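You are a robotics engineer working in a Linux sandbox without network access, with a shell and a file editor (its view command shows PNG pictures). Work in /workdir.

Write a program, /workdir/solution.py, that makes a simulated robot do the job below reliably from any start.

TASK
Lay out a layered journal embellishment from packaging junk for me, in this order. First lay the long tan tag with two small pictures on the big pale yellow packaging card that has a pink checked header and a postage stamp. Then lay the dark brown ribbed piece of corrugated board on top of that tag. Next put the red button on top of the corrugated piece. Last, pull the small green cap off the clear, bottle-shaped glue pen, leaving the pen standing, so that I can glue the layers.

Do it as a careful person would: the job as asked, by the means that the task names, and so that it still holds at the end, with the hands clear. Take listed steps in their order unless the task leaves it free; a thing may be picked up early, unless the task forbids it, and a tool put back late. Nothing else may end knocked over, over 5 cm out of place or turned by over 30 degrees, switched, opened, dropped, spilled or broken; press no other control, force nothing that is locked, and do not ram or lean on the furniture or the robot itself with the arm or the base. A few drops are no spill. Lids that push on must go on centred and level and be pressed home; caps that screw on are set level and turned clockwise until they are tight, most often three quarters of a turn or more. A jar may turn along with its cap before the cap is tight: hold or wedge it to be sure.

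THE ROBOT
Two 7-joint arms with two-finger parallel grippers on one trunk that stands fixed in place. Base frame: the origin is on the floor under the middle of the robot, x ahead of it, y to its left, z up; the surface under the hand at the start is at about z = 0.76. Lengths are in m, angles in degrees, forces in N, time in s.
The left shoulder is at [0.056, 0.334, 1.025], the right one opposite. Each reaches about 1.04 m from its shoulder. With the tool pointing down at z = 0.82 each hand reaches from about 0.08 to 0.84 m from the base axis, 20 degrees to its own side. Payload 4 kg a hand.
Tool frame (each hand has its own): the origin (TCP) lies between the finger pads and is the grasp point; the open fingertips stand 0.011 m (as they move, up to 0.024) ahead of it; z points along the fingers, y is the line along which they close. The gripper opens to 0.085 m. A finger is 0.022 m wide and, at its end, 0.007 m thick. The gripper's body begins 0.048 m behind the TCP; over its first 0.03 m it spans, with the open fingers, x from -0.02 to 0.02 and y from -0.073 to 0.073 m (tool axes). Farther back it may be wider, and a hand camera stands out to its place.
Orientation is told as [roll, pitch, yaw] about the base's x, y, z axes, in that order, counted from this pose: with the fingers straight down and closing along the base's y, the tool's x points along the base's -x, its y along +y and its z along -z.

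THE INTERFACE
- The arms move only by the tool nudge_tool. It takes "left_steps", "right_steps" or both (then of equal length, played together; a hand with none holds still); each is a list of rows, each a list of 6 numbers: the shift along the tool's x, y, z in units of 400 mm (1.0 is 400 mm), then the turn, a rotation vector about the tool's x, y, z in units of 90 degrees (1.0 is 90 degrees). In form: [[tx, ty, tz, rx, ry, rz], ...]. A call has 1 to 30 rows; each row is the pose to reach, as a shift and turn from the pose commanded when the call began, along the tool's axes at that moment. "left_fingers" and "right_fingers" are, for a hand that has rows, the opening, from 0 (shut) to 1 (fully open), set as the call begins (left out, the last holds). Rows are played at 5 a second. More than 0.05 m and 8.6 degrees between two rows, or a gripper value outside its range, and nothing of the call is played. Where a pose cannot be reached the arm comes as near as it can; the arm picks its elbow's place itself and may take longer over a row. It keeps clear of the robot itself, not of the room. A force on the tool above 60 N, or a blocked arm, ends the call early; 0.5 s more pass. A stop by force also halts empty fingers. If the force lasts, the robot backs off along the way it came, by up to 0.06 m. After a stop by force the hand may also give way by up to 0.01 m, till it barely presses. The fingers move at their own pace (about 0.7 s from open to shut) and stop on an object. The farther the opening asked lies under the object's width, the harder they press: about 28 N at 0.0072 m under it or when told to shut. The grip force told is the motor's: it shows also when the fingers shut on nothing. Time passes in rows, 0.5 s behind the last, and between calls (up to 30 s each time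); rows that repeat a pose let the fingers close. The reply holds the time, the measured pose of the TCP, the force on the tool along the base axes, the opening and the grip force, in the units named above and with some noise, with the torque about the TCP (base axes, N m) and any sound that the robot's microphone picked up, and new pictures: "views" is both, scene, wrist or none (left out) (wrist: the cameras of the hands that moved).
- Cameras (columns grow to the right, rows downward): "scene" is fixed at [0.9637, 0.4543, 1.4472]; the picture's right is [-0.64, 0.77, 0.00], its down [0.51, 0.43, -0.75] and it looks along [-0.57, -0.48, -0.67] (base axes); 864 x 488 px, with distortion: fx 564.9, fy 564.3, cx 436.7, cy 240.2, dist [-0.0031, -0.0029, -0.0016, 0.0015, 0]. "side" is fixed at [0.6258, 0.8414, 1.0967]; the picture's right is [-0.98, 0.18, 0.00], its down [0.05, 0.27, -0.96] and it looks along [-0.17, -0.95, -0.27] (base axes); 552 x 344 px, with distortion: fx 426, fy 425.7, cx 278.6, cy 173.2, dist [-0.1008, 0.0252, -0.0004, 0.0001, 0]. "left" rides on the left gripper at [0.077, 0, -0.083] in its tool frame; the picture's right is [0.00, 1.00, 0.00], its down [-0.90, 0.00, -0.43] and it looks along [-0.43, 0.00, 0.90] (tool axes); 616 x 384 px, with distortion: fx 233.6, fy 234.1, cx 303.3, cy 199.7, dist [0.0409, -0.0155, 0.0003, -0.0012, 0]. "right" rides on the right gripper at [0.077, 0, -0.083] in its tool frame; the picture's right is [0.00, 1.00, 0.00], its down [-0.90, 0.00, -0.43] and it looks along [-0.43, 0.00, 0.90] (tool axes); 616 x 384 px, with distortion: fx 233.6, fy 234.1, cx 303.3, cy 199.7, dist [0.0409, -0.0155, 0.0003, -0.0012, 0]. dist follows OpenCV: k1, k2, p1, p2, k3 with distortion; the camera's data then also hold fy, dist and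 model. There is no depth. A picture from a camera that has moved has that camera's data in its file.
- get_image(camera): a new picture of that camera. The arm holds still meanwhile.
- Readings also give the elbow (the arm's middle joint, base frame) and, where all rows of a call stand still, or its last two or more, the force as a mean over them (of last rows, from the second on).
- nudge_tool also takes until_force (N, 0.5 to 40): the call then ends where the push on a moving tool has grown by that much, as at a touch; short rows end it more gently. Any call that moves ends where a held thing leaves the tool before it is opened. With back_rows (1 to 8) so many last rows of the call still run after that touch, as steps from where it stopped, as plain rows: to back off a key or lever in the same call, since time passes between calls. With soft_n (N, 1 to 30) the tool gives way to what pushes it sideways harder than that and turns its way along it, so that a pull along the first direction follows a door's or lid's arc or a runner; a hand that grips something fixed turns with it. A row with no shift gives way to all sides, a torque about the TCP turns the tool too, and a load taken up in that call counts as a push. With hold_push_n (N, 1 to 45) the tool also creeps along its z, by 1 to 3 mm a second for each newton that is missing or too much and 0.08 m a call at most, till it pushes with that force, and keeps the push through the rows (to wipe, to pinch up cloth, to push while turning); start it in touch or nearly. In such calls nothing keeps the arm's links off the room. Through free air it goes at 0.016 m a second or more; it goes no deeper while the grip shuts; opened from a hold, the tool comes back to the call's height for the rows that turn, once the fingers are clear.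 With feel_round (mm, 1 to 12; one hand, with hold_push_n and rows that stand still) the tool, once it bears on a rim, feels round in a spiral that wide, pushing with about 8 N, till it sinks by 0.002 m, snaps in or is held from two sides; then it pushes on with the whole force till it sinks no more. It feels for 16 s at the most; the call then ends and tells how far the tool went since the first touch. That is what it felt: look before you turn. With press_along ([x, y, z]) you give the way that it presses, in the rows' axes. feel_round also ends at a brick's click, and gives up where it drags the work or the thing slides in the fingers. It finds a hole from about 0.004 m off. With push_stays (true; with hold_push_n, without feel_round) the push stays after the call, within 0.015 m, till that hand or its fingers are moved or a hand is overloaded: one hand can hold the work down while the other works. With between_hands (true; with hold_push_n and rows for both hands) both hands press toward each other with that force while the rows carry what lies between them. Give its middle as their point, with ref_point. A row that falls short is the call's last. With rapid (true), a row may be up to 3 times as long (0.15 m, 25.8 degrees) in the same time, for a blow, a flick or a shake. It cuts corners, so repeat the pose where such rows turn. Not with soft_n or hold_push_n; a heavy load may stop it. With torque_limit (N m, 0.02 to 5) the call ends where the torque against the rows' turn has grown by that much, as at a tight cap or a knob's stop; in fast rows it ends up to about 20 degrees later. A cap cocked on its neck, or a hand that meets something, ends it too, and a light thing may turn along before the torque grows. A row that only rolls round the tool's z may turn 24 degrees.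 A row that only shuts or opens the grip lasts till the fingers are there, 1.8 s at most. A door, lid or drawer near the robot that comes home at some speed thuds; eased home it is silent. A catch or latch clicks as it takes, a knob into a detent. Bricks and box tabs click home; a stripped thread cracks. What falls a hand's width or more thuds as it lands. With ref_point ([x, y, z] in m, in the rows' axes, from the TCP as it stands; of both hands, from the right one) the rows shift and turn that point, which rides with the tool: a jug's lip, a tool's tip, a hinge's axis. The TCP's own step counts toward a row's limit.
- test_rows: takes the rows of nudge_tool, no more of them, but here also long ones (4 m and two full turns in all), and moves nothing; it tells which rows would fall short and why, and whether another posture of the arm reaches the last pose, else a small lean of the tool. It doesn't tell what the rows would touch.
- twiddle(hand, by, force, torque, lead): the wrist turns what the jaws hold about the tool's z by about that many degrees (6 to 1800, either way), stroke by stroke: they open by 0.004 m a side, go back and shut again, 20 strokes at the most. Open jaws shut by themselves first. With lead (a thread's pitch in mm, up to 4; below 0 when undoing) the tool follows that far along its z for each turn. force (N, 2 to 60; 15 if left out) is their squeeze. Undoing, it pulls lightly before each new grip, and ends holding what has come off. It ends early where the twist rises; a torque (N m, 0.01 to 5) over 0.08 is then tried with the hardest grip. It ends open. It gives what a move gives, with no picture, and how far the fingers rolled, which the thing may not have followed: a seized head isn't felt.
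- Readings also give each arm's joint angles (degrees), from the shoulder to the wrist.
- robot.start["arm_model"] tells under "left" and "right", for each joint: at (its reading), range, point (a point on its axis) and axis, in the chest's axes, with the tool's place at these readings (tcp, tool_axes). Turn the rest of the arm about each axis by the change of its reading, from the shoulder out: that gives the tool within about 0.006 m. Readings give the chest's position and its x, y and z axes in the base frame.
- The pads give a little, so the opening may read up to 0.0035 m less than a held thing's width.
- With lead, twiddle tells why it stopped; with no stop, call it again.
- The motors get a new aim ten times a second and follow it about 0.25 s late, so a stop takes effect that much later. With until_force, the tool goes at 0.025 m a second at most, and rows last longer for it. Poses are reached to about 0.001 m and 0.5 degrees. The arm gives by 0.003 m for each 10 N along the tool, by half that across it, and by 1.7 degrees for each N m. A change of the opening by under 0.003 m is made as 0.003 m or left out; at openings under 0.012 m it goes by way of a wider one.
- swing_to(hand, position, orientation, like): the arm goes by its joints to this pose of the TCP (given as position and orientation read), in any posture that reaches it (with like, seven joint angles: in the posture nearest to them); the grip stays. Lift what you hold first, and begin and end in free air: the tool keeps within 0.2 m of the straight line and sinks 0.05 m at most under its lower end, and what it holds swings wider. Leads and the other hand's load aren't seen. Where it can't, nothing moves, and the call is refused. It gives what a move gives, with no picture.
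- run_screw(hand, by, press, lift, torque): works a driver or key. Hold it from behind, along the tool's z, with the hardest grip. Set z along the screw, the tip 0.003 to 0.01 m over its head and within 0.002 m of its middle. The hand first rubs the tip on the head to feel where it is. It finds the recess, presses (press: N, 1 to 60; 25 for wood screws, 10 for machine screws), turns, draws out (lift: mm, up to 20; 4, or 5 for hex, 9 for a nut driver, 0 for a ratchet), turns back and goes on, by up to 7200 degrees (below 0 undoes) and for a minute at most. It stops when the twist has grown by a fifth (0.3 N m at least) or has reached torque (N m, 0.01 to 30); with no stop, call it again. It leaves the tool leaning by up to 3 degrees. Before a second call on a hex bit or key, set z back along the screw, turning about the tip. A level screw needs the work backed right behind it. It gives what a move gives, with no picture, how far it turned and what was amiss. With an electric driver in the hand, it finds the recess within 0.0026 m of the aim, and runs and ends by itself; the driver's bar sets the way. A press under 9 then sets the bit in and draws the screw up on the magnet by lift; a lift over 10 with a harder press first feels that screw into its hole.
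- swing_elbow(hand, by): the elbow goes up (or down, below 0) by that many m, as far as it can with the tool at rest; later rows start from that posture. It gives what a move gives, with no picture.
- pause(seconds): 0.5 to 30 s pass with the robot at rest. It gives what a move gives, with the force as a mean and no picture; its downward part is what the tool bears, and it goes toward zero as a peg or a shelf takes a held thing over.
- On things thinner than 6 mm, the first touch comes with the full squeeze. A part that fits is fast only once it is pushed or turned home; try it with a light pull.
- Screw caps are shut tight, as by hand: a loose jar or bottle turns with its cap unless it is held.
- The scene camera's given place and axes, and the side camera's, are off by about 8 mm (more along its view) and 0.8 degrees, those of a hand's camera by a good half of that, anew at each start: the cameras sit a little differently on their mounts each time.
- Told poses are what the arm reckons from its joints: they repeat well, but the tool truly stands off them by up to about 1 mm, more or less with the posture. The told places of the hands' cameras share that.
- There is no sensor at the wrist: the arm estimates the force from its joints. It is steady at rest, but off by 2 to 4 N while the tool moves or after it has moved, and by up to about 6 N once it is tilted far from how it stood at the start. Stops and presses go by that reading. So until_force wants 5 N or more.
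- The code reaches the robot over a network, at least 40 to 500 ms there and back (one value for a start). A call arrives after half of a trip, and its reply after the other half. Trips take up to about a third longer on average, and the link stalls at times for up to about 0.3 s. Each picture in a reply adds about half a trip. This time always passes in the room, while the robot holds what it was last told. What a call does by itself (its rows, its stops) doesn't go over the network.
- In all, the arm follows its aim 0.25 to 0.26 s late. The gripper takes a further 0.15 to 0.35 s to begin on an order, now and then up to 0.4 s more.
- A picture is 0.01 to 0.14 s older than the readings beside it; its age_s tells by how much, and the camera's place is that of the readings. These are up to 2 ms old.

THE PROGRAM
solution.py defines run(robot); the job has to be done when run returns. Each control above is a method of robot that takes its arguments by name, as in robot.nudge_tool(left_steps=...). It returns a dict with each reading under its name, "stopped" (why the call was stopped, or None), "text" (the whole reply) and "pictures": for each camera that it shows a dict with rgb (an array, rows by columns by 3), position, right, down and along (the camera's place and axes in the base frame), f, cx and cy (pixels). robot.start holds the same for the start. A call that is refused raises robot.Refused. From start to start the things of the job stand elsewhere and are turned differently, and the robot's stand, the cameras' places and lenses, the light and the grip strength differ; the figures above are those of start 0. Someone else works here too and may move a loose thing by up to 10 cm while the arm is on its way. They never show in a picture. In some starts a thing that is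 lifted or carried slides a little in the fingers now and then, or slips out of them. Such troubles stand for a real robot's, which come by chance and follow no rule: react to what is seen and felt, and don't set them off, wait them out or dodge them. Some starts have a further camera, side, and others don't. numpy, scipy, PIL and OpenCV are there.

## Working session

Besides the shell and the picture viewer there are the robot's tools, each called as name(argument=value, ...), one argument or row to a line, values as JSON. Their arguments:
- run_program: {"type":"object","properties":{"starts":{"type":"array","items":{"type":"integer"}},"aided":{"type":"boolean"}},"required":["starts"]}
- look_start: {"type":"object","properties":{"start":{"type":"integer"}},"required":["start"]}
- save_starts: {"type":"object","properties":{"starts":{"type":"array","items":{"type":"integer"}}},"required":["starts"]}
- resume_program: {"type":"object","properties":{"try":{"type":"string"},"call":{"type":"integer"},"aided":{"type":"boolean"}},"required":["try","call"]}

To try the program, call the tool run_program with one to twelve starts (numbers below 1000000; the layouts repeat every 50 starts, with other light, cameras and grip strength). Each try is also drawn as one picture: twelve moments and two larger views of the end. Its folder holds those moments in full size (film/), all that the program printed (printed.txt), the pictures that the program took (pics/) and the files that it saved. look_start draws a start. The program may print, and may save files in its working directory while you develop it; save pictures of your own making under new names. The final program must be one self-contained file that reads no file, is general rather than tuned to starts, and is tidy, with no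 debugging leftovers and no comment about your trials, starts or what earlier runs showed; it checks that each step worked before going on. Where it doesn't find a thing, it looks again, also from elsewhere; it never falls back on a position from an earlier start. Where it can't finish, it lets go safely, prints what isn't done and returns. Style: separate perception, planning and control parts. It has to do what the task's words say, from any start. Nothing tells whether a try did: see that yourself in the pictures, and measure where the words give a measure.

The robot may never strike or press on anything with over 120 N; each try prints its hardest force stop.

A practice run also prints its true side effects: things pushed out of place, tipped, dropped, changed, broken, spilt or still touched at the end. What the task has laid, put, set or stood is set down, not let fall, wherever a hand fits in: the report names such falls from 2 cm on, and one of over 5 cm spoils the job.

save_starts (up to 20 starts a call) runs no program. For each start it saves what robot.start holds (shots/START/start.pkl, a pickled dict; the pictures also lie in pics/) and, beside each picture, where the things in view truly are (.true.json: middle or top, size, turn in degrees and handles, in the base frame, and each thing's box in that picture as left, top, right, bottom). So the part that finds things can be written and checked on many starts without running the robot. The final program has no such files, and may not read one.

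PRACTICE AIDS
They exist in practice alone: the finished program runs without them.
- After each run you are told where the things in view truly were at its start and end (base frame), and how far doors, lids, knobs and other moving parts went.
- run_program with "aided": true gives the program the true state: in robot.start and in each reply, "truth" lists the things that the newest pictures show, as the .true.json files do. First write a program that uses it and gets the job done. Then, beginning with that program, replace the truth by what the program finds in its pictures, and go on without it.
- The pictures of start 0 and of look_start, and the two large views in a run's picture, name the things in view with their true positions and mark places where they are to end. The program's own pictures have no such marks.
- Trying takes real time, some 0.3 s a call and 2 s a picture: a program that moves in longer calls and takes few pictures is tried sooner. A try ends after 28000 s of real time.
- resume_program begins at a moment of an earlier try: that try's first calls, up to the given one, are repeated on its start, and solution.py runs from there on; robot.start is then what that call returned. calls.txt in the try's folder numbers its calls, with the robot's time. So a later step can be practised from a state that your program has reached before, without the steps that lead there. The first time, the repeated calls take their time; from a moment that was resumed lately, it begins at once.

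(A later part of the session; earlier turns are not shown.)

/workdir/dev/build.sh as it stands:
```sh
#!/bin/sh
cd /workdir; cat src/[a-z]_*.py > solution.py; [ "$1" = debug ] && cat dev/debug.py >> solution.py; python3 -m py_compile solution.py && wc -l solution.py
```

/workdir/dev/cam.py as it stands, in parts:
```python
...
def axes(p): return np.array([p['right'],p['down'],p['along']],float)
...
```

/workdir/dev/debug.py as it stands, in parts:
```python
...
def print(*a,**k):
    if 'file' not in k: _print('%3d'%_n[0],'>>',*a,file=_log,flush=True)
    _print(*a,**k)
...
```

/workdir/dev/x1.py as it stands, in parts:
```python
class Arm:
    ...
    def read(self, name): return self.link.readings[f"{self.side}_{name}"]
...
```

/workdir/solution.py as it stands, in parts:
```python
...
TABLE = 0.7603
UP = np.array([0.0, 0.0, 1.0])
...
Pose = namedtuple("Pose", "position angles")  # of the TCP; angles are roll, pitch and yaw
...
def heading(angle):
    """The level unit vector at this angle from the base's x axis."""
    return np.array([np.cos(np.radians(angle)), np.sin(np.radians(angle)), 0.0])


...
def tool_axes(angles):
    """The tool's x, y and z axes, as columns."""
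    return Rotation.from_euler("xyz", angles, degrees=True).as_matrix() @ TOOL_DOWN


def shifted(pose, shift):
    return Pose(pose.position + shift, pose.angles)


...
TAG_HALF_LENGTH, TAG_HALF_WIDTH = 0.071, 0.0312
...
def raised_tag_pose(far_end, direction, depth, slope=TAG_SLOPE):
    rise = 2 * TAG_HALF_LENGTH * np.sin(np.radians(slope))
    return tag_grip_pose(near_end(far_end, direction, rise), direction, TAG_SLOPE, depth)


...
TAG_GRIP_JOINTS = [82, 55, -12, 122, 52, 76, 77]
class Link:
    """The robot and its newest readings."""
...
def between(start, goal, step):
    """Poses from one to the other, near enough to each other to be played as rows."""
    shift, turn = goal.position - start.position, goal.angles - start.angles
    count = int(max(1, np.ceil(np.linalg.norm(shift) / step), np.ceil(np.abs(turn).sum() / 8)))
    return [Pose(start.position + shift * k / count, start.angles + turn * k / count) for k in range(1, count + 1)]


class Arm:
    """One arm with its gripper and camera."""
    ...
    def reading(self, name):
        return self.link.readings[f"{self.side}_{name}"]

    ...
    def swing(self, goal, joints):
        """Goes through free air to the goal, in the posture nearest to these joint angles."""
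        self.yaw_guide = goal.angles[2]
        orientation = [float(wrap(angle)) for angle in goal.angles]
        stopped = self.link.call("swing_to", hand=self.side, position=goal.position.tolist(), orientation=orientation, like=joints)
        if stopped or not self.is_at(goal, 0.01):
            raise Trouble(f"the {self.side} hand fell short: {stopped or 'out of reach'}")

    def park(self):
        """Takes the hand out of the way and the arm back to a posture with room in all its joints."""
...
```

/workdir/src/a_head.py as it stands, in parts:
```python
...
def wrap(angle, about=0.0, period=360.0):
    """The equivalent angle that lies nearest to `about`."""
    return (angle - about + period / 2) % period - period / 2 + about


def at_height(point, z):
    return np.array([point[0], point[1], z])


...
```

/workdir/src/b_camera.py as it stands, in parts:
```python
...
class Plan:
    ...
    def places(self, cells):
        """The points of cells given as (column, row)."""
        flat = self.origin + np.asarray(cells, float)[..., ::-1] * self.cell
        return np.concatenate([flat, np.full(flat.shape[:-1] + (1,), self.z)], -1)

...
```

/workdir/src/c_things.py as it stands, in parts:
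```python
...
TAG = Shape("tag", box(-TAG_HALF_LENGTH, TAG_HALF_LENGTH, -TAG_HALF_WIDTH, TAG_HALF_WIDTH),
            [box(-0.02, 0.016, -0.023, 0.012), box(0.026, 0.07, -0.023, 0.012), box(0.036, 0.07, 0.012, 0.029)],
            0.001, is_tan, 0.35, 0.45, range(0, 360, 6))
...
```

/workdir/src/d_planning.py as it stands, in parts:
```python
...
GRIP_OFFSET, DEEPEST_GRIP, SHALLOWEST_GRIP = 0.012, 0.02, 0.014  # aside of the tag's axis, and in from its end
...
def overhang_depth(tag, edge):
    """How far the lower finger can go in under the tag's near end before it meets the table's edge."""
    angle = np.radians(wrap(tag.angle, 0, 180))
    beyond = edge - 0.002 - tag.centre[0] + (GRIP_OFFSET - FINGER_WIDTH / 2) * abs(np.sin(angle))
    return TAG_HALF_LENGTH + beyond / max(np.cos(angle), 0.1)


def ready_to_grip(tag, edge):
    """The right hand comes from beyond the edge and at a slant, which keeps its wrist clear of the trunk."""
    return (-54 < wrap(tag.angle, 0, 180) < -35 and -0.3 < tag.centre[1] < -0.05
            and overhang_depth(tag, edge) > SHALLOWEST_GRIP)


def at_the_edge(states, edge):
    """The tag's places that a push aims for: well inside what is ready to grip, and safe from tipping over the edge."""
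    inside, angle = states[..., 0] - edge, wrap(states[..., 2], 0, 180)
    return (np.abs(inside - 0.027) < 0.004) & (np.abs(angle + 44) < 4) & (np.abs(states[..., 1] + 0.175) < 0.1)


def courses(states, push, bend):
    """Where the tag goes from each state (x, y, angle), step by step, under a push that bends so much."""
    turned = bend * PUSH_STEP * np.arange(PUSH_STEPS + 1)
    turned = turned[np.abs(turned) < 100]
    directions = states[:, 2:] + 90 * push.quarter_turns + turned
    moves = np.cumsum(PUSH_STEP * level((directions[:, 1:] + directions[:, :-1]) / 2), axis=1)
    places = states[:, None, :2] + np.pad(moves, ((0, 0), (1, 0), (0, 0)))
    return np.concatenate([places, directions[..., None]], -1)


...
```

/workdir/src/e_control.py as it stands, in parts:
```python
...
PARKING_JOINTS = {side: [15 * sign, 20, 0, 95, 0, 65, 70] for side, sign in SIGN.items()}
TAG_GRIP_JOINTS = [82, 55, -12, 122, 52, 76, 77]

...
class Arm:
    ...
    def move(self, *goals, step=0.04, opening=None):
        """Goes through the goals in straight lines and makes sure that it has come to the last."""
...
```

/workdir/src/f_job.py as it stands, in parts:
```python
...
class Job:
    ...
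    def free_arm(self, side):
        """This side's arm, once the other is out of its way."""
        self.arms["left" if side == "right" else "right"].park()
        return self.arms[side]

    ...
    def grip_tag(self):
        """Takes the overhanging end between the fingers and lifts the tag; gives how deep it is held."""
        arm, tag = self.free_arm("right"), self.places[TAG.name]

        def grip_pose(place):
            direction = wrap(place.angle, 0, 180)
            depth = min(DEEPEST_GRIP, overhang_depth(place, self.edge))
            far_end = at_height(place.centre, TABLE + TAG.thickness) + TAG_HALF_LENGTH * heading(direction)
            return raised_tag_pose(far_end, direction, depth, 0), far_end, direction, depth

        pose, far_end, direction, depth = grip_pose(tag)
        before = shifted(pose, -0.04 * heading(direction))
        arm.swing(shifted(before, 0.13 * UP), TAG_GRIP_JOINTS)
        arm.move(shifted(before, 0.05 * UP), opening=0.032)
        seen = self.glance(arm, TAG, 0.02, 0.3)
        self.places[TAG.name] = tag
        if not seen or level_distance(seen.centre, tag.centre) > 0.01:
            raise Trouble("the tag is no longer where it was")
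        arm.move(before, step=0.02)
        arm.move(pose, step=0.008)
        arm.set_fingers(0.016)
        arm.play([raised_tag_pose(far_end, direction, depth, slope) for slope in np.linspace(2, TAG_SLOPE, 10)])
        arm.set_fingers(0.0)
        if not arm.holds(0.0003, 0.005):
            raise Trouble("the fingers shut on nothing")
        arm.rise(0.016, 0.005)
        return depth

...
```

```bash
cd /workdir; cut -c1-200 runs/020_start2/t.txt
```

```text
-56 -0.32 18 every row is in reach
-56 -0.28 17 every row is in reach
-56 -0.24 17 every row is in reach
-56 -0.2 17 every row is in reach
-56 -0.16 18 every row is in reach
-56 -0.12 18 every row is in reach
-56 -0.08 19 every row is in reach
-56 -0.04 20 right hand would fall short: row 6, 7, 8, 9, 10 (row 6: the arm would meet the other arm; short by 0.006 m and 0.0 degrees; another posture of the arm reaches the last pose)
-50 -0.32 19 right hand would fall short: row 7 (row 7: the arm would meet the robot's body; short by 0.008 m and 0.0 degrees; another posture of the arm reaches the last pose)
-50 -0.28 17 right hand would fall short: row 6 (row 6: the arm would meet the robot's body; short by 0.008 m and 0.0 degrees; another posture of the arm reaches the last pose)
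-50 -0.24 16 right hand would fall short: row 6 (row 6: the arm would meet the robot's body; short by 0.009 m and 0.0 degrees; another posture of the arm reaches the last pose)
-50 -0.2 16 right hand would fall short: row 6 (row 6: the arm would meet the robot's body; short by 0.009 m and 0.0 degrees; another posture of the arm reaches the last pose)
-50 -0.16 17 right hand would fall short: row 7 (row 7: the arm would meet the robot's body; short by 0.009 m and 0.0 degrees; another posture of the arm reaches the last pose)
-50 -0.12 17 right hand would fall short: row 7 (row 7: the arm would meet the robot's body; short by 0.01 m and 0.0 degrees; another posture of the arm reaches the last pose)
-50 -0.08 18 right hand would fall short: row 8 (row 8: the arm would meet the robot's body; short by 0.011 m and 0.0 degrees; another posture of the arm reaches the last pose)
-50 -0.04 19 right hand would fall short: row 7, 8, 9 (row 7: the arm would meet the other arm; short by 0.033 m and 1.0 degrees; another posture of the arm reaches the last pose)
-44 -0.32 19 right hand would fall short: row 7, 8 (row 7: the arm would meet the robot's body; short by 0.023 m and 0.0 degrees; another posture of the arm reaches the last pose)
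-44 -0.28 17 right hand would fall short: row 6, 7 (row 6: the arm would meet the robot's body; short by 0.023 m and 0.0 degrees; another posture of the arm reaches the last pose)
-44 -0.24 17 right hand would fall short: row 6, 7 (row 6: the arm would meet the robot's body; short by 0.023 m and 0.0 degrees; another posture of the arm reaches the last pose)
-44 -0.2 16 right hand would fall short: row 6, 7 (row 6: the arm would meet the robot's body; short by 0.023 m and 0.0 degrees; another posture of the arm reaches the last pose)
-44 -0.16 17 right hand would fall short: row 7, 8 (row 7: the arm would meet the robot's body; short by 0.023 m and 0.0 degrees; another posture of the arm reaches the last pose)
-44 -0.12 17 right hand would fall short: row 7, 8 (row 7: the arm would meet the robot's body; short by 0.024 m and 0.0 degrees; another posture of the arm reaches the last pose)
-44 -0.08 18 right hand would fall short: row 8, 9 (row 8: the arm would meet the robot's body; short by 0.024 m and 0.0 degrees; another posture of the arm reaches the last pose)
-44 -0.04 19 right hand would fall short: row 9, 10 (row 9: the arm would meet the robot's body; short by 0.024 m and 0.0 degrees; another posture of the arm reaches the last pose)
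-38 -0.32 19 right hand would fall short: row 6, 7, 8 (row 6: the arm would meet the robot's body; short by 0.006 m and 0.0 degrees; another posture of the arm reaches the last pose)
-38 -0.28 18 right hand would fall short: row 6, 7, 8 (row 6: the arm would meet the robot's body; short by 0.006 m and 0.0 degrees; another posture of the arm reaches the last pose)
-38 -0.24 17 right hand would fall short: row 4, 5, 6, 7 (row 4: the arm would meet the robot's body; short by 0.028 m and 1.0 degrees; another posture of the arm reaches the last pose)
-38 -0.2 16 right hand would fall short: row 4, 5, 6, 7 (row 4: the arm would meet the robot's body; short by 0.025 m and 1.0 degrees; another posture of the arm reaches the last pose)
-38 -0.16 16 right hand would fall short: row 6, 7, 8 (row 6: the arm would meet the robot's body; short by 0.006 m and 0.0 degrees; another posture of the arm reaches the last pose)
-38 -0.12 16 right hand would fall short: row 6, 7, 8 (row 6: the arm would meet the robot's body; short by 0.006 m and 0.0 degrees; another posture of the arm reaches the last pose)
-38 -0.08 17 right hand would fall short: row 7, 8, 9 (row 7: the arm would meet the robot's body; short by 0.006 m and 0.0 degrees; another posture of the arm reaches the last pose)
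-38 -0.04 18 right hand would fall short: row 8, 9, 10 (row 8: the arm would meet the robot's body; short by 0.006 m and 0.0 degrees; another posture of the arm reaches the last pose)
-32 -0.32 19 right hand would fall short: row 5, 6, 7, 8, 9, 10 (row 5: the arm would meet the robot's body; short by 0.019 m and 1.0 degrees; another posture of the arm reaches the last pose)
-32 -0.28 19 right hand would fall short: row 6, 7, 8 (row 6: the arm would meet the robot's body; short by 0.011 m and 0.0 degrees; another posture of the arm reaches the last pose)
-32 -0.24 18 right hand would fall short: row 5, 6, 7, 8 (row 5: the arm would meet the robot's body; short by 0.032 m and 3.0 degrees; another posture of the arm reaches the last pose)
-32 -0.2 16 right hand would fall short: row 3, 4, 5, 6, 7, 8 (row 3: the arm would meet the robot's body; short by 0.01 m and 1.0 degrees; another posture of the arm reaches the last pose)
-32 -0.16 16 right hand would fall short: row 4, 5, 6, 7, 8, 9, 10 (row 4: the arm would meet the robot's body; short by 0.014 m and 1.0 degrees; another posture of the arm reaches the last pose)
-32 -0.12 16 right hand would fall short: row 6, 7, 8 (row 6: the arm would meet the robot's body; short by 0.012 m and 0.0 degrees; another posture of the arm reaches the last pose)
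-32 -0.08 16 right hand would fall short: row 7, 8, 9 (row 7: the arm would meet the robot's body; short by 0.011 m and 0.0 degrees; another posture of the arm reaches the last pose)
-32 -0.04 16 right hand would fall short: row 7, 8, 9 (row 7: the arm would meet the robot's body; short by 0.011 m and 0.0 degrees; another posture of the arm reaches the last pose)
```

```bash
cd /workdir; cat src/[a-e]_*.py > solution.py; cat >> solution.py <<'EOF'

def run(robot):
    link=Link(robot); L,R=Arm(link,'left'),Arm(link,'right')
    R.park(); L.park()
    stage=Pose(np.array([0.33,-0.17,0.93]),np.array([-70,0,45.]))
    R.swing(stage,TAG_GRIP_JOINTS); print(R.reading('joint angles'))
    for direction in (-66,-60,-54,-48,-42,-36):
        for y in (-0.34,-0.27,-0.2,-0.13,-0.07):
            lo,hi=0.29,0.37; why=''
            for _ in range(6):
                x=(lo+hi)/2
                far=np.array([x,y,TABLE+0.001])+TAG_HALF_LENGTH*heading(direction)
                pose=raised_tag_pose(far,direction,0.02,0); before=shifted(pose,np.array([0,0.034/np.sin(np.radians(-direction)),0]))
                up=shifted(raised_tag_pose(far,direction,0.02),0.016*UP)
                land=shifted(raised_tag_pose(np.array([0.733,0.15,TABLE+0.002]),5,0.02),0.016*UP-0.17*heading(5))
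                poses=[R.pose]
                for g,st in ((shifted(before,0.05*UP),0.04),(before,0.03),(pose,0.04),(up,0.04),(land,0.05)):
                    poses+=between(poses[-1],g,st)
                start=poses[0]; axes=tool_axes(start.angles)
                rows=[np.r_[axes.T@(p.position-start.position)/0.4,Rotation.from_matrix(axes.T@tool_axes(p.angles)).as_rotvec(degrees=True)/90].tolist() for p in poses[1:31]]
                r=robot.test_rows(right_steps=rows)
                if 'every row' in r['text']: hi=x
                else: lo=x; why=r['text'][28:100]
            print(direction,y,'%.3f'%hi,why,file=open('t.txt','a'))
EOF
```

```text
(no output)
```

run_program(
  starts=[2],
  aided=true,
)

```text
start 2: the program ran to its end; ended at 64 s after 183 calls; force stops 0; side effects: none; picture: runs/021_start2/film.png
truly, at the start (base frame, m): finished kraft tag middle [0.362, -0.156, 0.761], turned -13.0 degrees; cream hang card with a checked header middle [0.677, 0.145, 0.762], turned -85.0 degrees; piece of inked corrugated board middle [0.418, 0.221, 0.761], turned 176.0 degrees; red button middle [0.307, -0.06, 0.761], turned 90.0 degrees; glue pen middle [0.736, 0.032, 0.818], turned -116.0 degrees; blue button middle [0.465, 0.27, 0.761], turned -90.0 degrees; strip of white gauze middle [0.595, -0.28, 0.761], its own corners [[0.573, -0.21, 0.761], [0.581, -0.355, 0.76], [0.617, -0.352, 0.76], [0.607, -0.206, 0.762]], 96% lying open; rose-gold stapler middle [0.679, -0.061, 0.774], turned 13.0 degrees; staple magazine middle [0.677, -0.05, 0.774], turned to -0.0 degrees (shut 0.0, open 4.0); stapler arm middle [0.68, -0.028, 0.774], turned to -0.0 degrees (shut 0.0, open 7.0); cap of the glue pen middle [0.735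, 0.031, 0.871], turned -116.0 degrees; strip of peeled liner middle [0.7, -0.18, 0.76], turned -90.0 degrees; brown kraft card middle [0.71, -0.039, 0.76], turned -56.0 degrees; blue side tab of the game carton middle [0.666, 0.269, 0.772], turned to -0.0 degrees (shut -5.0, open 150.0); barcode flap of the game carton middle [0.639, 0.352, 0.772], turned to -0.0 degrees (shut -5.0, open 150.0); plain white card middle [0.703, 0.158, 0.76], turned -97.0 degrees
truly, at the end (base frame, m): finished kraft tag middle [0.362, -0.156, 0.761], turned -13.0 degrees; cream hang card with a checked header middle [0.677, 0.145, 0.762], turned -85.0 degrees; piece of inked corrugated board middle [0.418, 0.221, 0.761], turned 176.0 degrees; red button middle [0.307, -0.06, 0.761], turned 90.0 degrees; glue pen middle [0.736, 0.032, 0.818], turned -116.0 degrees; blue button middle [0.465, 0.27, 0.761], turned -90.0 degrees; strip of white gauze middle [0.595, -0.28, 0.761], its own corners [[0.573, -0.21, 0.761], [0.581, -0.355, 0.76], [0.617, -0.352, 0.76], [0.607, -0.206, 0.762]], 96% lying open; barcode flap of the game carton middle [0.639, 0.352, 0.772], turned to -0.0 degrees (shut -5.0, open 150.0); long white offcut middle [0.674, 0.436, 0.76], turned -89.0 degrees; blank manila tag middle [0.66, 0.55, 0.76], turned -84.0 degrees; blue side tab of the game carton middle [0.666, 0.269, 0.772], turned to -0.0 degrees (shut -5.0, open 150.0); rose-gold stapler middle [0.679, -0.061, 0.774], turned 13.0 degrees; short white slip of paper middle [0.55, -0.45, 0.76], its own corners [[0.541, -0.439, 0.76], [0.558, -0.461, 0.76], [0.562, -0.458, 0.76], [0.562, -0.458, 0.76]], 100% lying open; staple magazine middle [0.677, -0.05, 0.774], turned to -0.0 degrees (shut 0.0, open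 4.0); strip of peeled liner middle [0.7, -0.18, 0.76], turned -90.0 degrees; stapler arm middle [0.68, -0.028, 0.774], turned to -0.0 degrees (shut 0.0, open 7.0)
truly, parts that move: staple magazine turns from 0 (shut) to 4 (open) degrees: -0 at the start, -0 to -0 on the way, -0 at the end; stapler arm turns from 0 (shut) to 7 (open) degrees: -0 at the start, -0 to -0 on the way, -0 at the end; blue side tab of the game carton turns from -5 (shut) to 150 (open) degrees: -0 at the start, -0 to -0 on the way, -0 at the end; barcode flap of the game carton turns from -5 (shut) to 150 (open) degrees: -0 at the start, -0 to -0 on the way, -0 at the end; punch lever turns from 0 (shut) to 22 (open) degrees: -0 at the start, -0 to -0 on the way, -0 at the end
[67.5, 43.9, -17.3, 120.9, 55.4, 89.1, 96.7]
```

```bash
cd /workdir; cut -c1-200 runs/021_start2/t.txt
```

```text
-66 -0.34 0.291 
-66 -0.27 0.291 
-66 -0.2 0.291 
-66 -0.13 0.291 
-66 -0.07 0.324  row 7, 8 (row 7: the arm would meet the robot's body; short by 0.02 m a
-60 -0.34 0.291 
-60 -0.27 0.291 
-60 -0.2 0.291 
-60 -0.13 0.291 
-60 -0.07 0.344  row 7 (row 7: the arm would meet the robot's body; short by 0.023 m and
-54 -0.34 0.292  row 7, 8, 9 (row 7: the arm would meet the robot's body; short by 0.01 
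-54 -0.27 0.292  row 6, 7, 8 (row 6: the arm would meet the robot's body; short by 0.01 
-54 -0.2 0.292  row 7, 8, 9 (row 7: the arm would meet the robot's body; short by 0.011
-54 -0.13 0.292  row 8, 9, 10 (row 8: the arm would meet the robot's body; short by 0.01
-54 -0.07 0.341  row 7, 8 (row 7: the arm would meet the robot's body; short by 0.02 m a
-48 -0.34 0.306  row 7, 8, 9 (row 7: the arm would meet the robot's body; short by 0.009
-48 -0.27 0.306  row 6, 7, 8 (row 6: the arm would meet the robot's body; short by 0.009
-48 -0.2 0.306  row 6, 7, 8 (row 6: the arm would meet the robot's body; short by 0.009
-48 -0.13 0.306  row 7, 8, 9 (row 7: the arm would meet the robot's body; short by 0.009
-48 -0.07 0.334  row 6 (row 6: the arm would meet the other arm; short by 0.004 m and 0.
-42 -0.34 0.317  row 7, 8, 9 (row 7: the arm would meet the robot's body; short by 0.011
-42 -0.27 0.317  row 6, 7, 8 (row 6: the arm would meet the robot's body; short by 0.01 
-42 -0.2 0.317  row 6, 7, 8 (row 6: the arm would meet the robot's body; short by 0.011
-42 -0.13 0.317  row 7, 8, 9 (row 7: the arm would meet the robot's body; short by 0.011
-42 -0.07 0.317  row 8, 9, 10 (row 8: the arm would meet the robot's body; short by 0.01
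-36 -0.34 0.370  row 9, 10 (row 9: joint 4 at its end (1 is at the shoulder); short by 0
-36 -0.27 0.327  row 6, 7, 8 (row 6: the arm would meet the robot's body; short by 0.011
-36 -0.2 0.327  row 6, 7, 8 (row 6: the arm would meet the robot's body; short by 0.011
-36 -0.13 0.327  row 7, 8, 9 (row 7: the arm would meet the robot's body; short by 0.011
-36 -0.07 0.327  row 8, 9, 10 (row 8: the arm would meet the robot's body; short by 0.01
```

```bash
cd /workdir; python3 - <<'EOF'
s=open('src/d_planning.py').read()
old=s[s.index("def ready_to_grip("):s.index("def courses(")]
new='''def ready_to_grip(tag, edge):
    """The right hand comes from beyond the edge and at a slant, which keeps its wrist clear of the trunk."""
    direction = wrap(tag.angle, 0, 180)
    end = tag.centre - TAG_HALF_LENGTH * heading(direction)
    return -60 < direction < -41 and end[0] > 0.267 and -0.33 < tag.centre[1] < -0.11 \\
        and overhang_depth(tag, edge) > SHALLOWEST_GRIP


def at_the_edge(states, edge):
    """The tag's places that a push aims for: well inside what is ready to grip, and safe from tipping over the edge."""
    inside, angle = states[..., 0] - edge, wrap(states[..., 2], 0, 180)
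    return (np.abs(inside - 0.026) < 0.004) & (np.abs(angle + 49) < 3.5) & (np.abs(states[..., 1] + 0.22) < 0.085)


'''
s=s.replace(old,new)
open('src/d_planning.py','w').write(s)
s=open('src/e_control.py').read()
s=s.replace("TAG_GRIP_JOINTS = [82, 55, -12, 122, 52, 76, 77]","SIDEWAYS, SIDEWAYS_JOINTS = Pose(np.array([0.33, -0.17, 0.93]), np.array([-70, 0, 45.0])), [70, 45, -17, 121, 55, 88, 95]")
open('src/e_control.py','w').write(s)
s=open('src/f_job.py').read()
old=s[s.index("        arm, tag = self.free_arm(\"right\"), self.places[TAG.name]\n"):s.index("        arm.move(pose, step=0.008)\n")]
new='''        arm, tag = self.free_arm("right"), self.places[TAG.name]
        direction, depth = wrap(tag.angle, 0, 180), min(DEEPEST_GRIP, overhang_depth(tag, self.edge))
        far_end = at_height(tag.centre, TABLE + TAG.thickness) + TAG_HALF_LENGTH * heading(direction)
        pose = raised_tag_pose(far_end, direction, depth, 0)
        beside = shifted(pose, 0.05 * heading(90))
        arm.park()
        arm.swing(SIDEWAYS, SIDEWAYS_JOINTS)
        arm.move(shifted(beside, 0.05 * UP), beside, step=0.025, opening=0.032)
'''
s=s.replace(old,new)
open('src/f_job.py','w').write(s)
EOF
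cat dev/t_plan.py; timeout 550 python3 dev/t_plan.py 2>&1 | tail -32
```

```text
exec(open('/workdir/dev/lib.py').read())
print(tool_axes(np.array([20-90,0,45])))
from base import side
print(side(-45,20,-1))
for lean_test in ('left','right'):
    p=downward_pose(lean_test,np.array([0.8,0.1,0.76]),100,np.array([0,0,.02])); print(p,tool_axes(p.angles)[:,2])
for s in range(30):
    views,T=start_views(s); edge=T[NAMES['card']]['centre'][0]-0.377
    M=TableMap(edge); P=M.origin+np.stack(np.meshgrid(np.arange(M.bare.shape[0]),np.arange(M.bare.shape[1]),indexing='ij'),-1)*M.CELL
    M.bare=(P[...,0]<edge+0.31)&(np.abs(P[...,1])<0.55)&~((P[...,0]>edge+0.27)&(P[...,1]>0.03))
    b=np.uint8(M.bare)
    for sh in(PIECE,BUTTON):
        cv2.fillPoly(b,[np.int32((true_place(sh,T).carry(sh.outline)[:,1::-1]-M.origin[::-1])/M.CELL)],0)
    M.bare=b>0; gap=M.clearance(); tag=true_place(TAG,T); line='%2d d=%.3f y=%.2f a=%4.0f '%(s,tag.centre[0]-edge,tag.centre[1],wrap(tag.angle,0,180)); t=time.process_time()
    for k in range(6):
        if ready_to_grip(tag,edge): line+='ready'; break
        st=plan_push(tag,edge,gap,lambda S:at_the_edge(S,edge))
        if st is None: line+='NONE'; break
        e=st.course[-1]; turn=e[2]-st.course[0,2]; tag=Place(np.r_[e[:2],TABLE],tag.angle+turn)
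        line+='[%s %s h%d %dmm %+d°] '%(st.side[0],'S' if st.opening<0.05 else 'L',wrap(st.course[0,2]),6*(len(st.course)-1),turn)
    print(line,'%.1fs'%(time.process_time()-t))
Pose(position=array([0.7964, 0.1011, 0.7796]), angles=array([ -9.7607,   5.0723, 100.    ])) [ 0.1821 -0.0564 -0.9817]
Pose(position=array([0.7924, 0.0958, 0.778 ]), angles=array([ -24.392 ,   -9.0018, -260.    ])) [ 0.382   0.212  -0.8995]
 0 d=0.079 y=-0.17 a= -25 [r L h-114 30mm -22°] [r L h-137 48mm +0°] ready 0.4s
 1 d=0.187 y=-0.18 a= -31 [r L h-120 120mm -45°] [r L h-166 72mm +27°] ready 0.3s
 2 d=0.059 y=-0.16 a= -14 [r L h-103 36mm -27°] [r L h-130 18mm -6°] ready 0.3s
 3 d=0.163 y=-0.30 a=  62 [r L h152 114mm +43°] [r L h-164 30mm +22°] ready 0.5s
 4 d=0.072 y=-0.16 a=  13 [r L h-76 84mm -63°] [r L h-139 24mm +0°] ready 0.2s
 5 d=0.068 y=-0.23 a=  36 [r L h126 42mm -31°] [r L h-85 72mm -54°] ready 0.4s
 6 d=0.092 y=0.04 a=  59 [r S h-120 162mm +48°] [r L h-162 54mm +20°] ready 0.5s
 7 d=0.132 y=-0.20 a=  55 [r L h-34 30mm +22°] [r L h167 144mm +54°] ready 0.4s
 8 d=0.211 y=-0.16 a=  73 [r S h73 30mm +9°] [r S h-97 174mm +0°] [r L h172 78mm -29°] [r L h142 102mm +76°] ready 5.4s
 9 d=0.082 y=-0.27 a=  88 [r L h178 60mm +45°] ready 0.0s
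10 d=0.105 y=-0.20 a= -34 [r L h-123 18mm -13°] [r L h-137 90mm +0°] ready 0.5s
11 d=0.186 y=-0.14 a= -46 [r L h-135 186mm +0°] [r L h-135 36mm +0°] ready 0.4s
12 d=0.089 y=-0.21 a=  21 [r L h111 36mm -27°] [r L h-95 120mm -45°] ready 0.5s
13 d=0.071 y=-0.23 a= -44 [r L h-133 54mm +0°] ready 0.4s
14 d=0.148 y=-0.24 a=  69 [r L h159 96mm +36°] [r L h-164 30mm +22°] ready 0.5s
15 d=0.127 y=-0.12 a=  52 [r L h-37 36mm +27°] [r L h169 144mm +54°] ready 0.5s
16 d=0.129 y=-0.13 a=  84 [r S h-95 84mm +0°] [r L h174 18mm +13°] [r L h-172 84mm +31°] ready 28.8s
17 d=0.036 y=-0.35 a= -76 [r S h-75 48mm +14°] [r L h28 18mm -13°] [r S h105 96mm +28°] ready 6.7s
18 d=0.064 y=-0.12 a=  28 [r L h118 42mm -31°] [r L h-93 42mm -31°] [r L h55 18mm -13°] [r L h-138 6mm -4°] [r L h-142 18mm +6°] ready 79.9s
19 d=0.133 y=-0.29 a=  74 [r L h164 84mm +31°] [r L h-163 30mm +22°] ready 0.4s
20 d=0.084 y=-0.30 a=  51 [r L h141 72mm -54°] [r L h-92 66mm -49°] ready 0.5s
21 d=0.115 y=0.01 a=   6 [r L h-83 144mm -54°] [r L h-138 48mm +0°] ready 0.4s
22 d=0.111 y=-0.22 a=  -1 [r L h89 60mm -45°] [r L h-135 150mm +0°] ready 0.4s
23 d=0.220 y=-0.04 a=  78 [r L h-11 6mm +0°] [r L h168 66mm +49°] [r L h-142 174mm +0°] ready 3.1s
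24 d=0.055 y=-0.07 a=  -4 [r L h-93 12mm +0°] [r L h-93 60mm -45°] ready 0.3s
25 d=0.063 y=-0.36 a= -15 [r L h75 24mm -18°] [r S h147 60mm -18°] ready 0.3s
26 d=0.060 y=-0.26 a= -47 [r L h-136 42mm +0°] ready 0.0s
27 d=0.184 y=-0.40 a=  14 [r L h104 66mm +25°] [r L h129 30mm +0°] [r L h129 120mm +90°] ready 16.6s
28 d=0.211 y=-0.13 a= -47 [r L h-136 108mm -41°] [r L h-177 96mm +36°] ready 1.1s
29 d=0.160 y=-0.29 a= -48 [r S h132 78mm +0°] [r L h-137 108mm +0°] ready 0.6s
```

```bash
cd /workdir; dev/build.sh debug; cat > dev/sum.sh <<'EOF'
#!/bin/sh
# sum.sh NNN : short account of each start of a batch
for d in /workdir/runs/$1_start*; do echo "== $d"; grep -E ">> (Trou|Stop|The)|   find .* none|None|   plan|likeness" $d/log.txt | sed 's/ q \[[^]]*\]//' | cut -c1-130 | head -${2:-14}; done
EOF
chmod +x dev/sum.sh
```

```text
1315 solution.py
```

run_program(
  starts=[0,2,5,6],
  aided=true,
)

```text
start 0: the program ran to its end; ended at 366 s after 169 calls; force stops 0; side effects: none; picture: runs/022_start0/film.png
truly, at the start (base frame, m): finished kraft tag middle [0.383, -0.174, 0.761], turned -24.0 degrees; cream hang card with a checked header middle [0.677, 0.145, 0.762], turned -85.0 degrees; piece of inked corrugated board middle [0.406, 0.082, 0.761], turned -157.0 degrees; red button middle [0.518, 0.261, 0.761], turned 160.0 degrees; glue pen middle [0.736, 0.032, 0.818], turned -116.0 degrees; blue button middle [0.465, 0.27, 0.761], turned -90.0 degrees; barcode flap of the game carton middle [0.639, 0.352, 0.772], turned to -0.0 degrees (shut -5.0, open 150.0); blue side tab of the game carton middle [0.667, 0.269, 0.772], turned to -0.0 degrees (shut -5.0, open 150.0); strip of white gauze middle [0.595, -0.28, 0.761],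 its own corners [[0.573, -0.21, 0.761], [0.581, -0.355, 0.76], [0.617, -0.353, 0.76], [0.607, -0.206, 0.762]], 96% lying open; long white offcut middle [0.674, 0.436, 0.76], turned -89.0 degrees; plain white card middle [0.703, 0.157, 0.76], turned -97.0 degrees; rose-gold stapler middle [0.679, -0.061, 0.774], turned 13.0 degrees; staple magazine middle [0.677, -0.05, 0.774], turned to -0.0 degrees (shut 0.0, open 4.0); strip of peeled liner middle [0.7, -0.18, 0.76], turned -90.0 degrees; stapler arm middle [0.68, -0.028, 0.774], turned to -0.0 degrees (shut 0.0, open 7.0); cap of the glue pen middle [0.735, 0.031, 0.871], turned -116.0 degrees
truly, at the end (base frame, m): finished kraft tag middle [0.666, 0.147, 0.763], turned 7.0 degrees; cream hang card with a checked header middle [0.678, 0.146, 0.762], turned -85.0 degrees; piece of inked corrugated board middle [0.659, 0.153, 0.764], turned -71.0 degrees; red button middle [0.656, 0.146, 0.767], turned 176.0 degrees; glue pen middle [0.735, 0.032, 0.818], turned -115.0 degrees; short white slip of paper middle [0.55, -0.45, 0.76], its own corners [[0.541, -0.439, 0.76], [0.557, -0.461, 0.76], [0.562, -0.458, 0.76], [0.562, -0.458, 0.76]], 100% lying open; blue button middle [0.465, 0.27, 0.761], turned -90.0 degrees; barcode flap of the game carton middle [0.639, 0.352, 0.771], turned to -0.7 degrees (shut -5.0, open 150.0); strip of white gauze middle [0.595, -0.28, 0.761], its own corners [[0.573, -0.21, 0.761], [0.581, -0.355, 0.76], [0.617, -0.353, 0.76], [0.607, -0.206, 0.762]], 96% lying open; long white offcut middle [0.674, 0.436, 0.76], turned -89.0 degrees; blank manila tag middle [0.66, 0.55, 0.76], turned -84.0 degrees; blue side tab of the game carton middle [0.667, 0.269, 0.771], turned to -0.3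 degrees (shut -5.0, open 150.0); punch lever middle [0.755, -0.37, 0.81], turned to -0.0 degrees (shut 0.0, open 22.0); one-hole punch middle [0.74, -0.37, 0.78], turned -90.0 degrees
truly, parts that move: barcode flap of the game carton turns from -5 (shut) to 150 (open) degrees: -0 at the start, -0.7 to -0 on the way, -0.7 at the end; blue side tab of the game carton turns from -5 (shut) to 150 (open) degrees: -0 at the start, -0.3 to -0 on the way, -0.3 at the end; staple magazine turns from 0 (shut) to 4 (open) degrees: -0 at the start, -0 to -0 on the way, -0 at the end; stapler arm turns from 0 (shut) to 7 (open) degrees: -0 at the start, -0 to -0 on the way, -0 at the end; punch lever turns from 0 (shut) to 22 (open) degrees: -0 at the start, -0 to -0 on the way, -0 at the end
Done: looking over the table.
Done: laying the tag on the card.
Done: laying the corrugated piece on the tag.
Done: putting the red button on the piece.
Done: pulling the cap off the glue pen.
Done: setting the cap down.
Done: checking the layers and clearing the hands.

start 2: the program ran to its end; ended at 352 s after 155 calls; force stops 0; side effects: none; picture: runs/022_start2/film.png
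truly, at the start (base frame, m): finished kraft tag middle [0.362, -0.156, 0.761], turned -13.0 degrees; cream hang card with a checked header middle [0.677, 0.145, 0.762], turned -85.0 degrees; piece of inked corrugated board middle [0.418, 0.221, 0.761], turned 176.0 degrees; red button middle [0.307, -0.06, 0.761], turned 90.0 degrees; glue pen middle [0.736, 0.032, 0.818], turned -116.0 degrees; blue button middle [0.465, 0.27, 0.761], turned -90.0 degrees; strip of white gauze middle [0.595, -0.28, 0.761], its own corners [[0.573, -0.21, 0.761], [0.581, -0.355, 0.76], [0.617, -0.352, 0.76], [0.607, -0.206, 0.762]], 96% lying open; rose-gold stapler middle [0.679, -0.061, 0.774], turned 13.0 degrees; staple magazine middle [0.677, -0.05, 0.774], turned to -0.0 degrees (shut 0.0, open 4.0); stapler arm middle [0.68, -0.028, 0.774], turned to -0.0 degrees (shut 0.0, open 7.0); cap of the glue pen middle [0.735, 0.031, 0.871], turned -116.0 degrees; strip of peeled liner middle [0.7, -0.18, 0.76], turned -90.0 degrees; brown kraft card middle [0.71, -0.039, 0.76], turned -56.0 degrees; blue side tab of the game carton middle [0.666, 0.269, 0.772], turned to -0.0 degrees (shut -5.0, open 150.0); barcode flap of the game carton middle [0.639, 0.352, 0.772], turned to -0.0 degrees (shut -5.0, open 150.0); plain white card middle [0.703, 0.158, 0.76], turned -97.0 degrees
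truly, at the end (base frame, m): finished kraft tag middle [0.679, 0.138, 0.763], turned 6.0 degrees; cream hang card with a checked header middle [0.677, 0.145, 0.762], turned -84.0 degrees; piece of inked corrugated board middle [0.674, 0.142, 0.764], turned -71.0 degrees; red button middle [0.673, 0.135, 0.767], turned 95.0 degrees; glue pen middle [0.736, 0.03, 0.818], turned -114.0 degrees; short white slip of paper middle [0.55, -0.45, 0.76], its own corners [[0.541, -0.439, 0.76], [0.558, -0.461, 0.76], [0.562, -0.458, 0.76], [0.562, -0.458, 0.76]], 100% lying open; blue button middle [0.465, 0.27, 0.761], turned -90.0 degrees; barcode flap of the game carton middle [0.638, 0.352, 0.771], turned to -0.7 degrees (shut -5.0, open 150.0); strip of white gauze middle [0.595, -0.28, 0.761], its own corners [[0.573, -0.21, 0.761], [0.581, -0.355, 0.76], [0.617, -0.352, 0.76], [0.607, -0.206, 0.762]], 96% lying open; long white offcut middle [0.674, 0.436, 0.76], turned -89.0 degrees; blank manila tag middle [0.66, 0.55, 0.76], turned -84.0 degrees; blue side tab of the game carton middle [0.666, 0.269, 0.771], turned to -0.3 degrees (shut -5.0, open 150.0); punch lever middle [0.755, -0.37, 0.81], turned to -0.0 degrees (shut 0.0, open 22.0); one-hole punch middle [0.74, -0.37, 0.78], turned -90.0 degrees
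truly, parts that move: staple magazine turns from 0 (shut) to 4 (open) degrees: -0 at the start, -0 to -0 on the way, -0 at the end; stapler arm turns from 0 (shut) to 7 (open) degrees: -0 at the start, -0 to -0 on the way, -0 at the end; blue side tab of the game carton turns from -5 (shut) to 150 (open) degrees: -0 at the start, -0.3 to -0 on the way, -0.3 at the end; barcode flap of the game carton turns from -5 (shut) to 150 (open) degrees: -0 at the start, -0.7 to -0 on the way, -0.7 at the end; punch lever turns from 0 (shut) to 22 (open) degrees: -0 at the start, -0 to -0 on the way, -0 at the end
Done: looking over the table.
Done: laying the tag on the card.
Done: laying the corrugated piece on the tag.
Done: putting the red button on the piece.
Done: pulling the cap off the glue pen.
Done: setting the cap down.
Done: checking the layers and clearing the hands.

start 5: the program ran to its end; ended at 396 s after 164 calls; force stops 0; side effects: glue pen/cap tipped; picture: runs/022_start5/film.png
truly, at the start (base frame, m): finished kraft tag middle [0.419, -0.226, 0.761], turned 37.0 degrees; cream hang card with a checked header middle [0.727, 0.095, 0.762], turned -85.0 degrees; piece of inked corrugated board middle [0.446, 0.168, 0.761], turned 171.0 degrees; red button middle [0.557, 0.03, 0.761], turned 169.0 degrees; glue pen middle [0.786, -0.018, 0.818], turned -116.0 degrees; blue button middle [0.515, 0.22, 0.761], turned -90.0 degrees; strip of white gauze middle [0.645, -0.33, 0.761], its own corners [[0.623, -0.26, 0.761], [0.631, -0.405, 0.76], [0.667, -0.402, 0.76], [0.657, -0.256, 0.762]], 96% lying open; barcode flap of the game carton middle [0.689, 0.302, 0.772], turned to -0.0 degrees (shut -5.0, open 150.0); rose-gold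 stapler middle [0.729, -0.111, 0.774], turned 13.0 degrees; staple magazine middle [0.727, -0.1, 0.774], turned to -0.0 degrees (shut 0.0, open 4.0); stapler arm middle [0.73, -0.078, 0.774], turned to -0.0 degrees (shut 0.0, open 7.0); blue side tab of the game carton middle [0.716, 0.219, 0.772], turned to -0.0 degrees (shut -5.0, open 150.0)
truly, at the end (base frame, m): finished kraft tag middle [0.717, 0.093, 0.763], turned 8.0 degrees; cream hang card with a checked header middle [0.728, 0.095, 0.762], turned -85.0 degrees; piece of inked corrugated board middle [0.711, 0.099, 0.764], turned -70.0 degrees; red button middle [0.708, 0.093, 0.767], turned -153.0 degrees; glue pen middle [0.785, -0.019, 0.818], turned -115.0 degrees; short white slip of paper middle [0.6, -0.5, 0.76], its own corners [[0.591, -0.489, 0.76], [0.608, -0.511, 0.76], [0.612, -0.508, 0.76], [0.612, -0.508, 0.76]], 100% lying open; blue button middle [0.515, 0.22, 0.761], turned -90.0 degrees; strip of white gauze middle [0.645, -0.33, 0.761], its own corners [[0.623, -0.26, 0.761], [0.631, -0.405, 0.76], [0.667, -0.402, 0.76], [0.657, -0.256, 0.762]], 96% lying open; barcode flap of the game carton middle [0.689, 0.302, 0.771], turned to -0.7 degrees (shut -5.0, open 150.0); blank manila tag middle [0.71, 0.5, 0.76], turned -84.0 degrees; long white offcut middle [0.724, 0.386, 0.76], turned -89.0 degrees; punch lever middle [0.805, -0.42, 0.81], turned to -0.0 degrees (shut 0.0, open 22.0); blue side tab of the game carton middle [0.717, 0.219, 0.771], turned to -0.3 degrees (shut -5.0, open 150.0)
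truly, parts that move: barcode flap of the game carton turns from -5 (shut) to 150 (open) degrees: -0 at the start, -0.7 to -0 on the way, -0.7 at the end; staple magazine turns from 0 (shut) to 4 (open) degrees: -0 at the start, -0 to -0 on the way, -0 at the end; stapler arm turns from 0 (shut) to 7 (open) degrees: -0 at the start, -0 to -0 on the way, -0 at the end; blue side tab of the game carton turns from -5 (shut) to 150 (open) degrees: -0 at the start, -0.3 to -0 on the way, -0.3 at the end; punch lever turns from 0 (shut) to 22 (open) degrees: -0 at the start, -0 to -0 on the way, -0 at the end
Done: looking over the table.
Done: laying the tag on the card.
Done: laying the corrugated piece on the tag.
Done: putting the red button on the piece.
Done: pulling the cap off the glue pen.
Trouble: the right hand fell short: stopped in row 11 (right hand): the held thing left the tool; the commanded pose is now the measured one.
Done: setting the cap down.
Done: checking the layers and clearing the hands.

start 6: the program ran to its end; ended at 292 s after 111 calls; force stops 0; side effects: none; picture: runs/022_start6/film.png
truly, at the start (base frame, m): finished kraft tag middle [0.442, 0.048, 0.761], turned 60.0 degrees; cream hang card with a checked header middle [0.727, 0.195, 0.762], turned -85.0 degrees; piece of inked corrugated board middle [0.562, 0.267, 0.761], turned -71.0 degrees; red button middle [0.577, 0.133, 0.761], turned 33.0 degrees; glue pen middle [0.786, 0.082, 0.818], turned -116.0 degrees; blue button middle [0.515, 0.32, 0.761], turned -90.0 degrees; barcode flap of the game carton middle [0.689, 0.402, 0.772], turned to -0.0 degrees (shut -5.0, open 150.0); blue side tab of the game carton middle [0.716, 0.319, 0.772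], turned to -0.0 degrees (shut -5.0, open 150.0); long white offcut middle [0.724, 0.486, 0.76], turned -89.0 degrees; blank manila tag middle [0.71, 0.6, 0.76], turned -84.0 degrees; flattened game carton middle [0.824, 0.388, 0.77], turned -90.0 degrees; plain white card middle [0.753, 0.208, 0.76], turned -97.0 degrees; windmill postage stamp middle [0.803, 0.227, 0.763], turned -86.0 degrees
truly, at the end (base frame, m): finished kraft tag middle [0.361, -0.249, 0.761], turned 71.0 degrees; cream hang card with a checked header middle [0.727, 0.195, 0.762], turned -85.0 degrees; piece of inked corrugated board middle [0.562, 0.267, 0.761], turned -71.0 degrees; red button middle [0.577, 0.133, 0.761], turned 33.0 degrees; glue pen middle [0.786, 0.082, 0.818], turned -116.0 degrees; blue button middle [0.515, 0.32, 0.761], turned -90.0 degrees; short white slip of paper middle [0.6, -0.4, 0.76], its own corners [[0.591, -0.389, 0.76], [0.608, -0.411, 0.76], [0.612, -0.408, 0.76], [0.612, -0.408, 0.76]], 100% lying open; barcode flap of the game carton middle [0.689, 0.402, 0.772], turned to -0.0 degrees (shut -5.0, open 150.0); strip of white gauze middle [0.645, -0.23, 0.761], its own corners [[0.623, -0.16, 0.761], [0.631, -0.305, 0.76], [0.667, -0.302, 0.76], [0.657, -0.156, 0.762]], 96% lying open; long white offcut middle [0.724, 0.486, 0.76], turned -89.0 degrees; blue side tab of the game carton middle [0.716, 0.319, 0.772], turned to -0.0 degrees (shut -5.0, open 150.0); blank manila tag middle [0.71, 0.6, 0.76], turned -84.0 degrees
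truly, parts that move: barcode flap of the game carton turns from -5 (shut) to 150 (open) degrees: -0 at the start, -0 to -0 on the way, -0 at the end; blue side tab of the game carton turns from -5 (shut) to 150 (open) degrees: -0 at the start, -0 to -0 on the way, -0 at the end; punch lever turns from 0 (shut) to 22 (open) degrees: -0 at the start, -0 to -0 on the way, -0 at the end; staple magazine turns from 0 (shut) to 4 (open) degrees: -0 at the start, -0 to -0 on the way, -0 at the end; stapler arm turns from 0 (shut) to 7 (open) degrees: -0 at the start, -0 to -0 on the way, -0 at the end
Done: looking over the table.
Trouble: no way was found to slide the tag.
Trouble: no way was found to slide the tag.
Trouble: no way was found to slide the tag.
Trouble: no way was found to slide the tag.
Trouble: no way was found to slide the tag.
Stopped: no way was found to slide the tag. Not done: laying the tag on the card; laying the corrugated piece on the tag; putting the red button on the piece; pulling the cap off the glue pen; setting the cap down; checking the layers and clearing the hands.
```

```bash
cd /workdir; dev/sum.sh 022
```

```text
== /workdir/runs/022_start0
 34    plan ('right', 0.066, [[0.379, -0.174, 606.356], [0.362, -0.199, 583.856]])
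 43    plan ('right', 0.066, [[0.361, -0.198, 584.897], [0.356, -0.202, 580.397]])
 52    plan ('right', 0.066, [[0.356, -0.201, 580.939], [0.329, -0.224, 580.939]])
160    likeness 0.9846640825271606
== /workdir/runs/022_start2
 34    plan ('right', 0.066, [[0.36, -0.156, 617.04], [0.336, -0.197, 581.04]])
146    likeness 0.9679542779922485
== /workdir/runs/022_start5
 34    plan ('right', 0.066, [[0.418, -0.228, 127.051], [0.403, -0.189, 95.551]])
 43    plan ('right', 0.066, [[0.406, -0.19, 275.291], [0.38, -0.255, 221.291]])
147 >> Trouble: the right hand fell short: stopped in row 11 (right hand): the held thing left the tool; the commanded pose is now
== /workdir/runs/022_start6
 34    plan ('right', 0.04, [[0.442, 0.046, 239.765], [0.426, -0.11, 288.365]])
 44    plan ('right', 0.04, [[0.395, -0.11, 248.57], [0.395, -0.251, 291.77]])
 54    plan None
 54 >> Trouble: no way was found to slide the tag.
 67    plan None
 67 >> Trouble: no way was found to slide the tag.
 80    plan None
 80 >> Trouble: no way was found to slide the tag.
 93    plan None
 93 >> Trouble: no way was found to slide the tag.
106    plan None
106 >> Trouble: no way was found to slide the tag.
111 >> Stopped: no way was found to slide the tag. Not done: laying the tag on the card; laying the corrugated piece on the tag; p
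```

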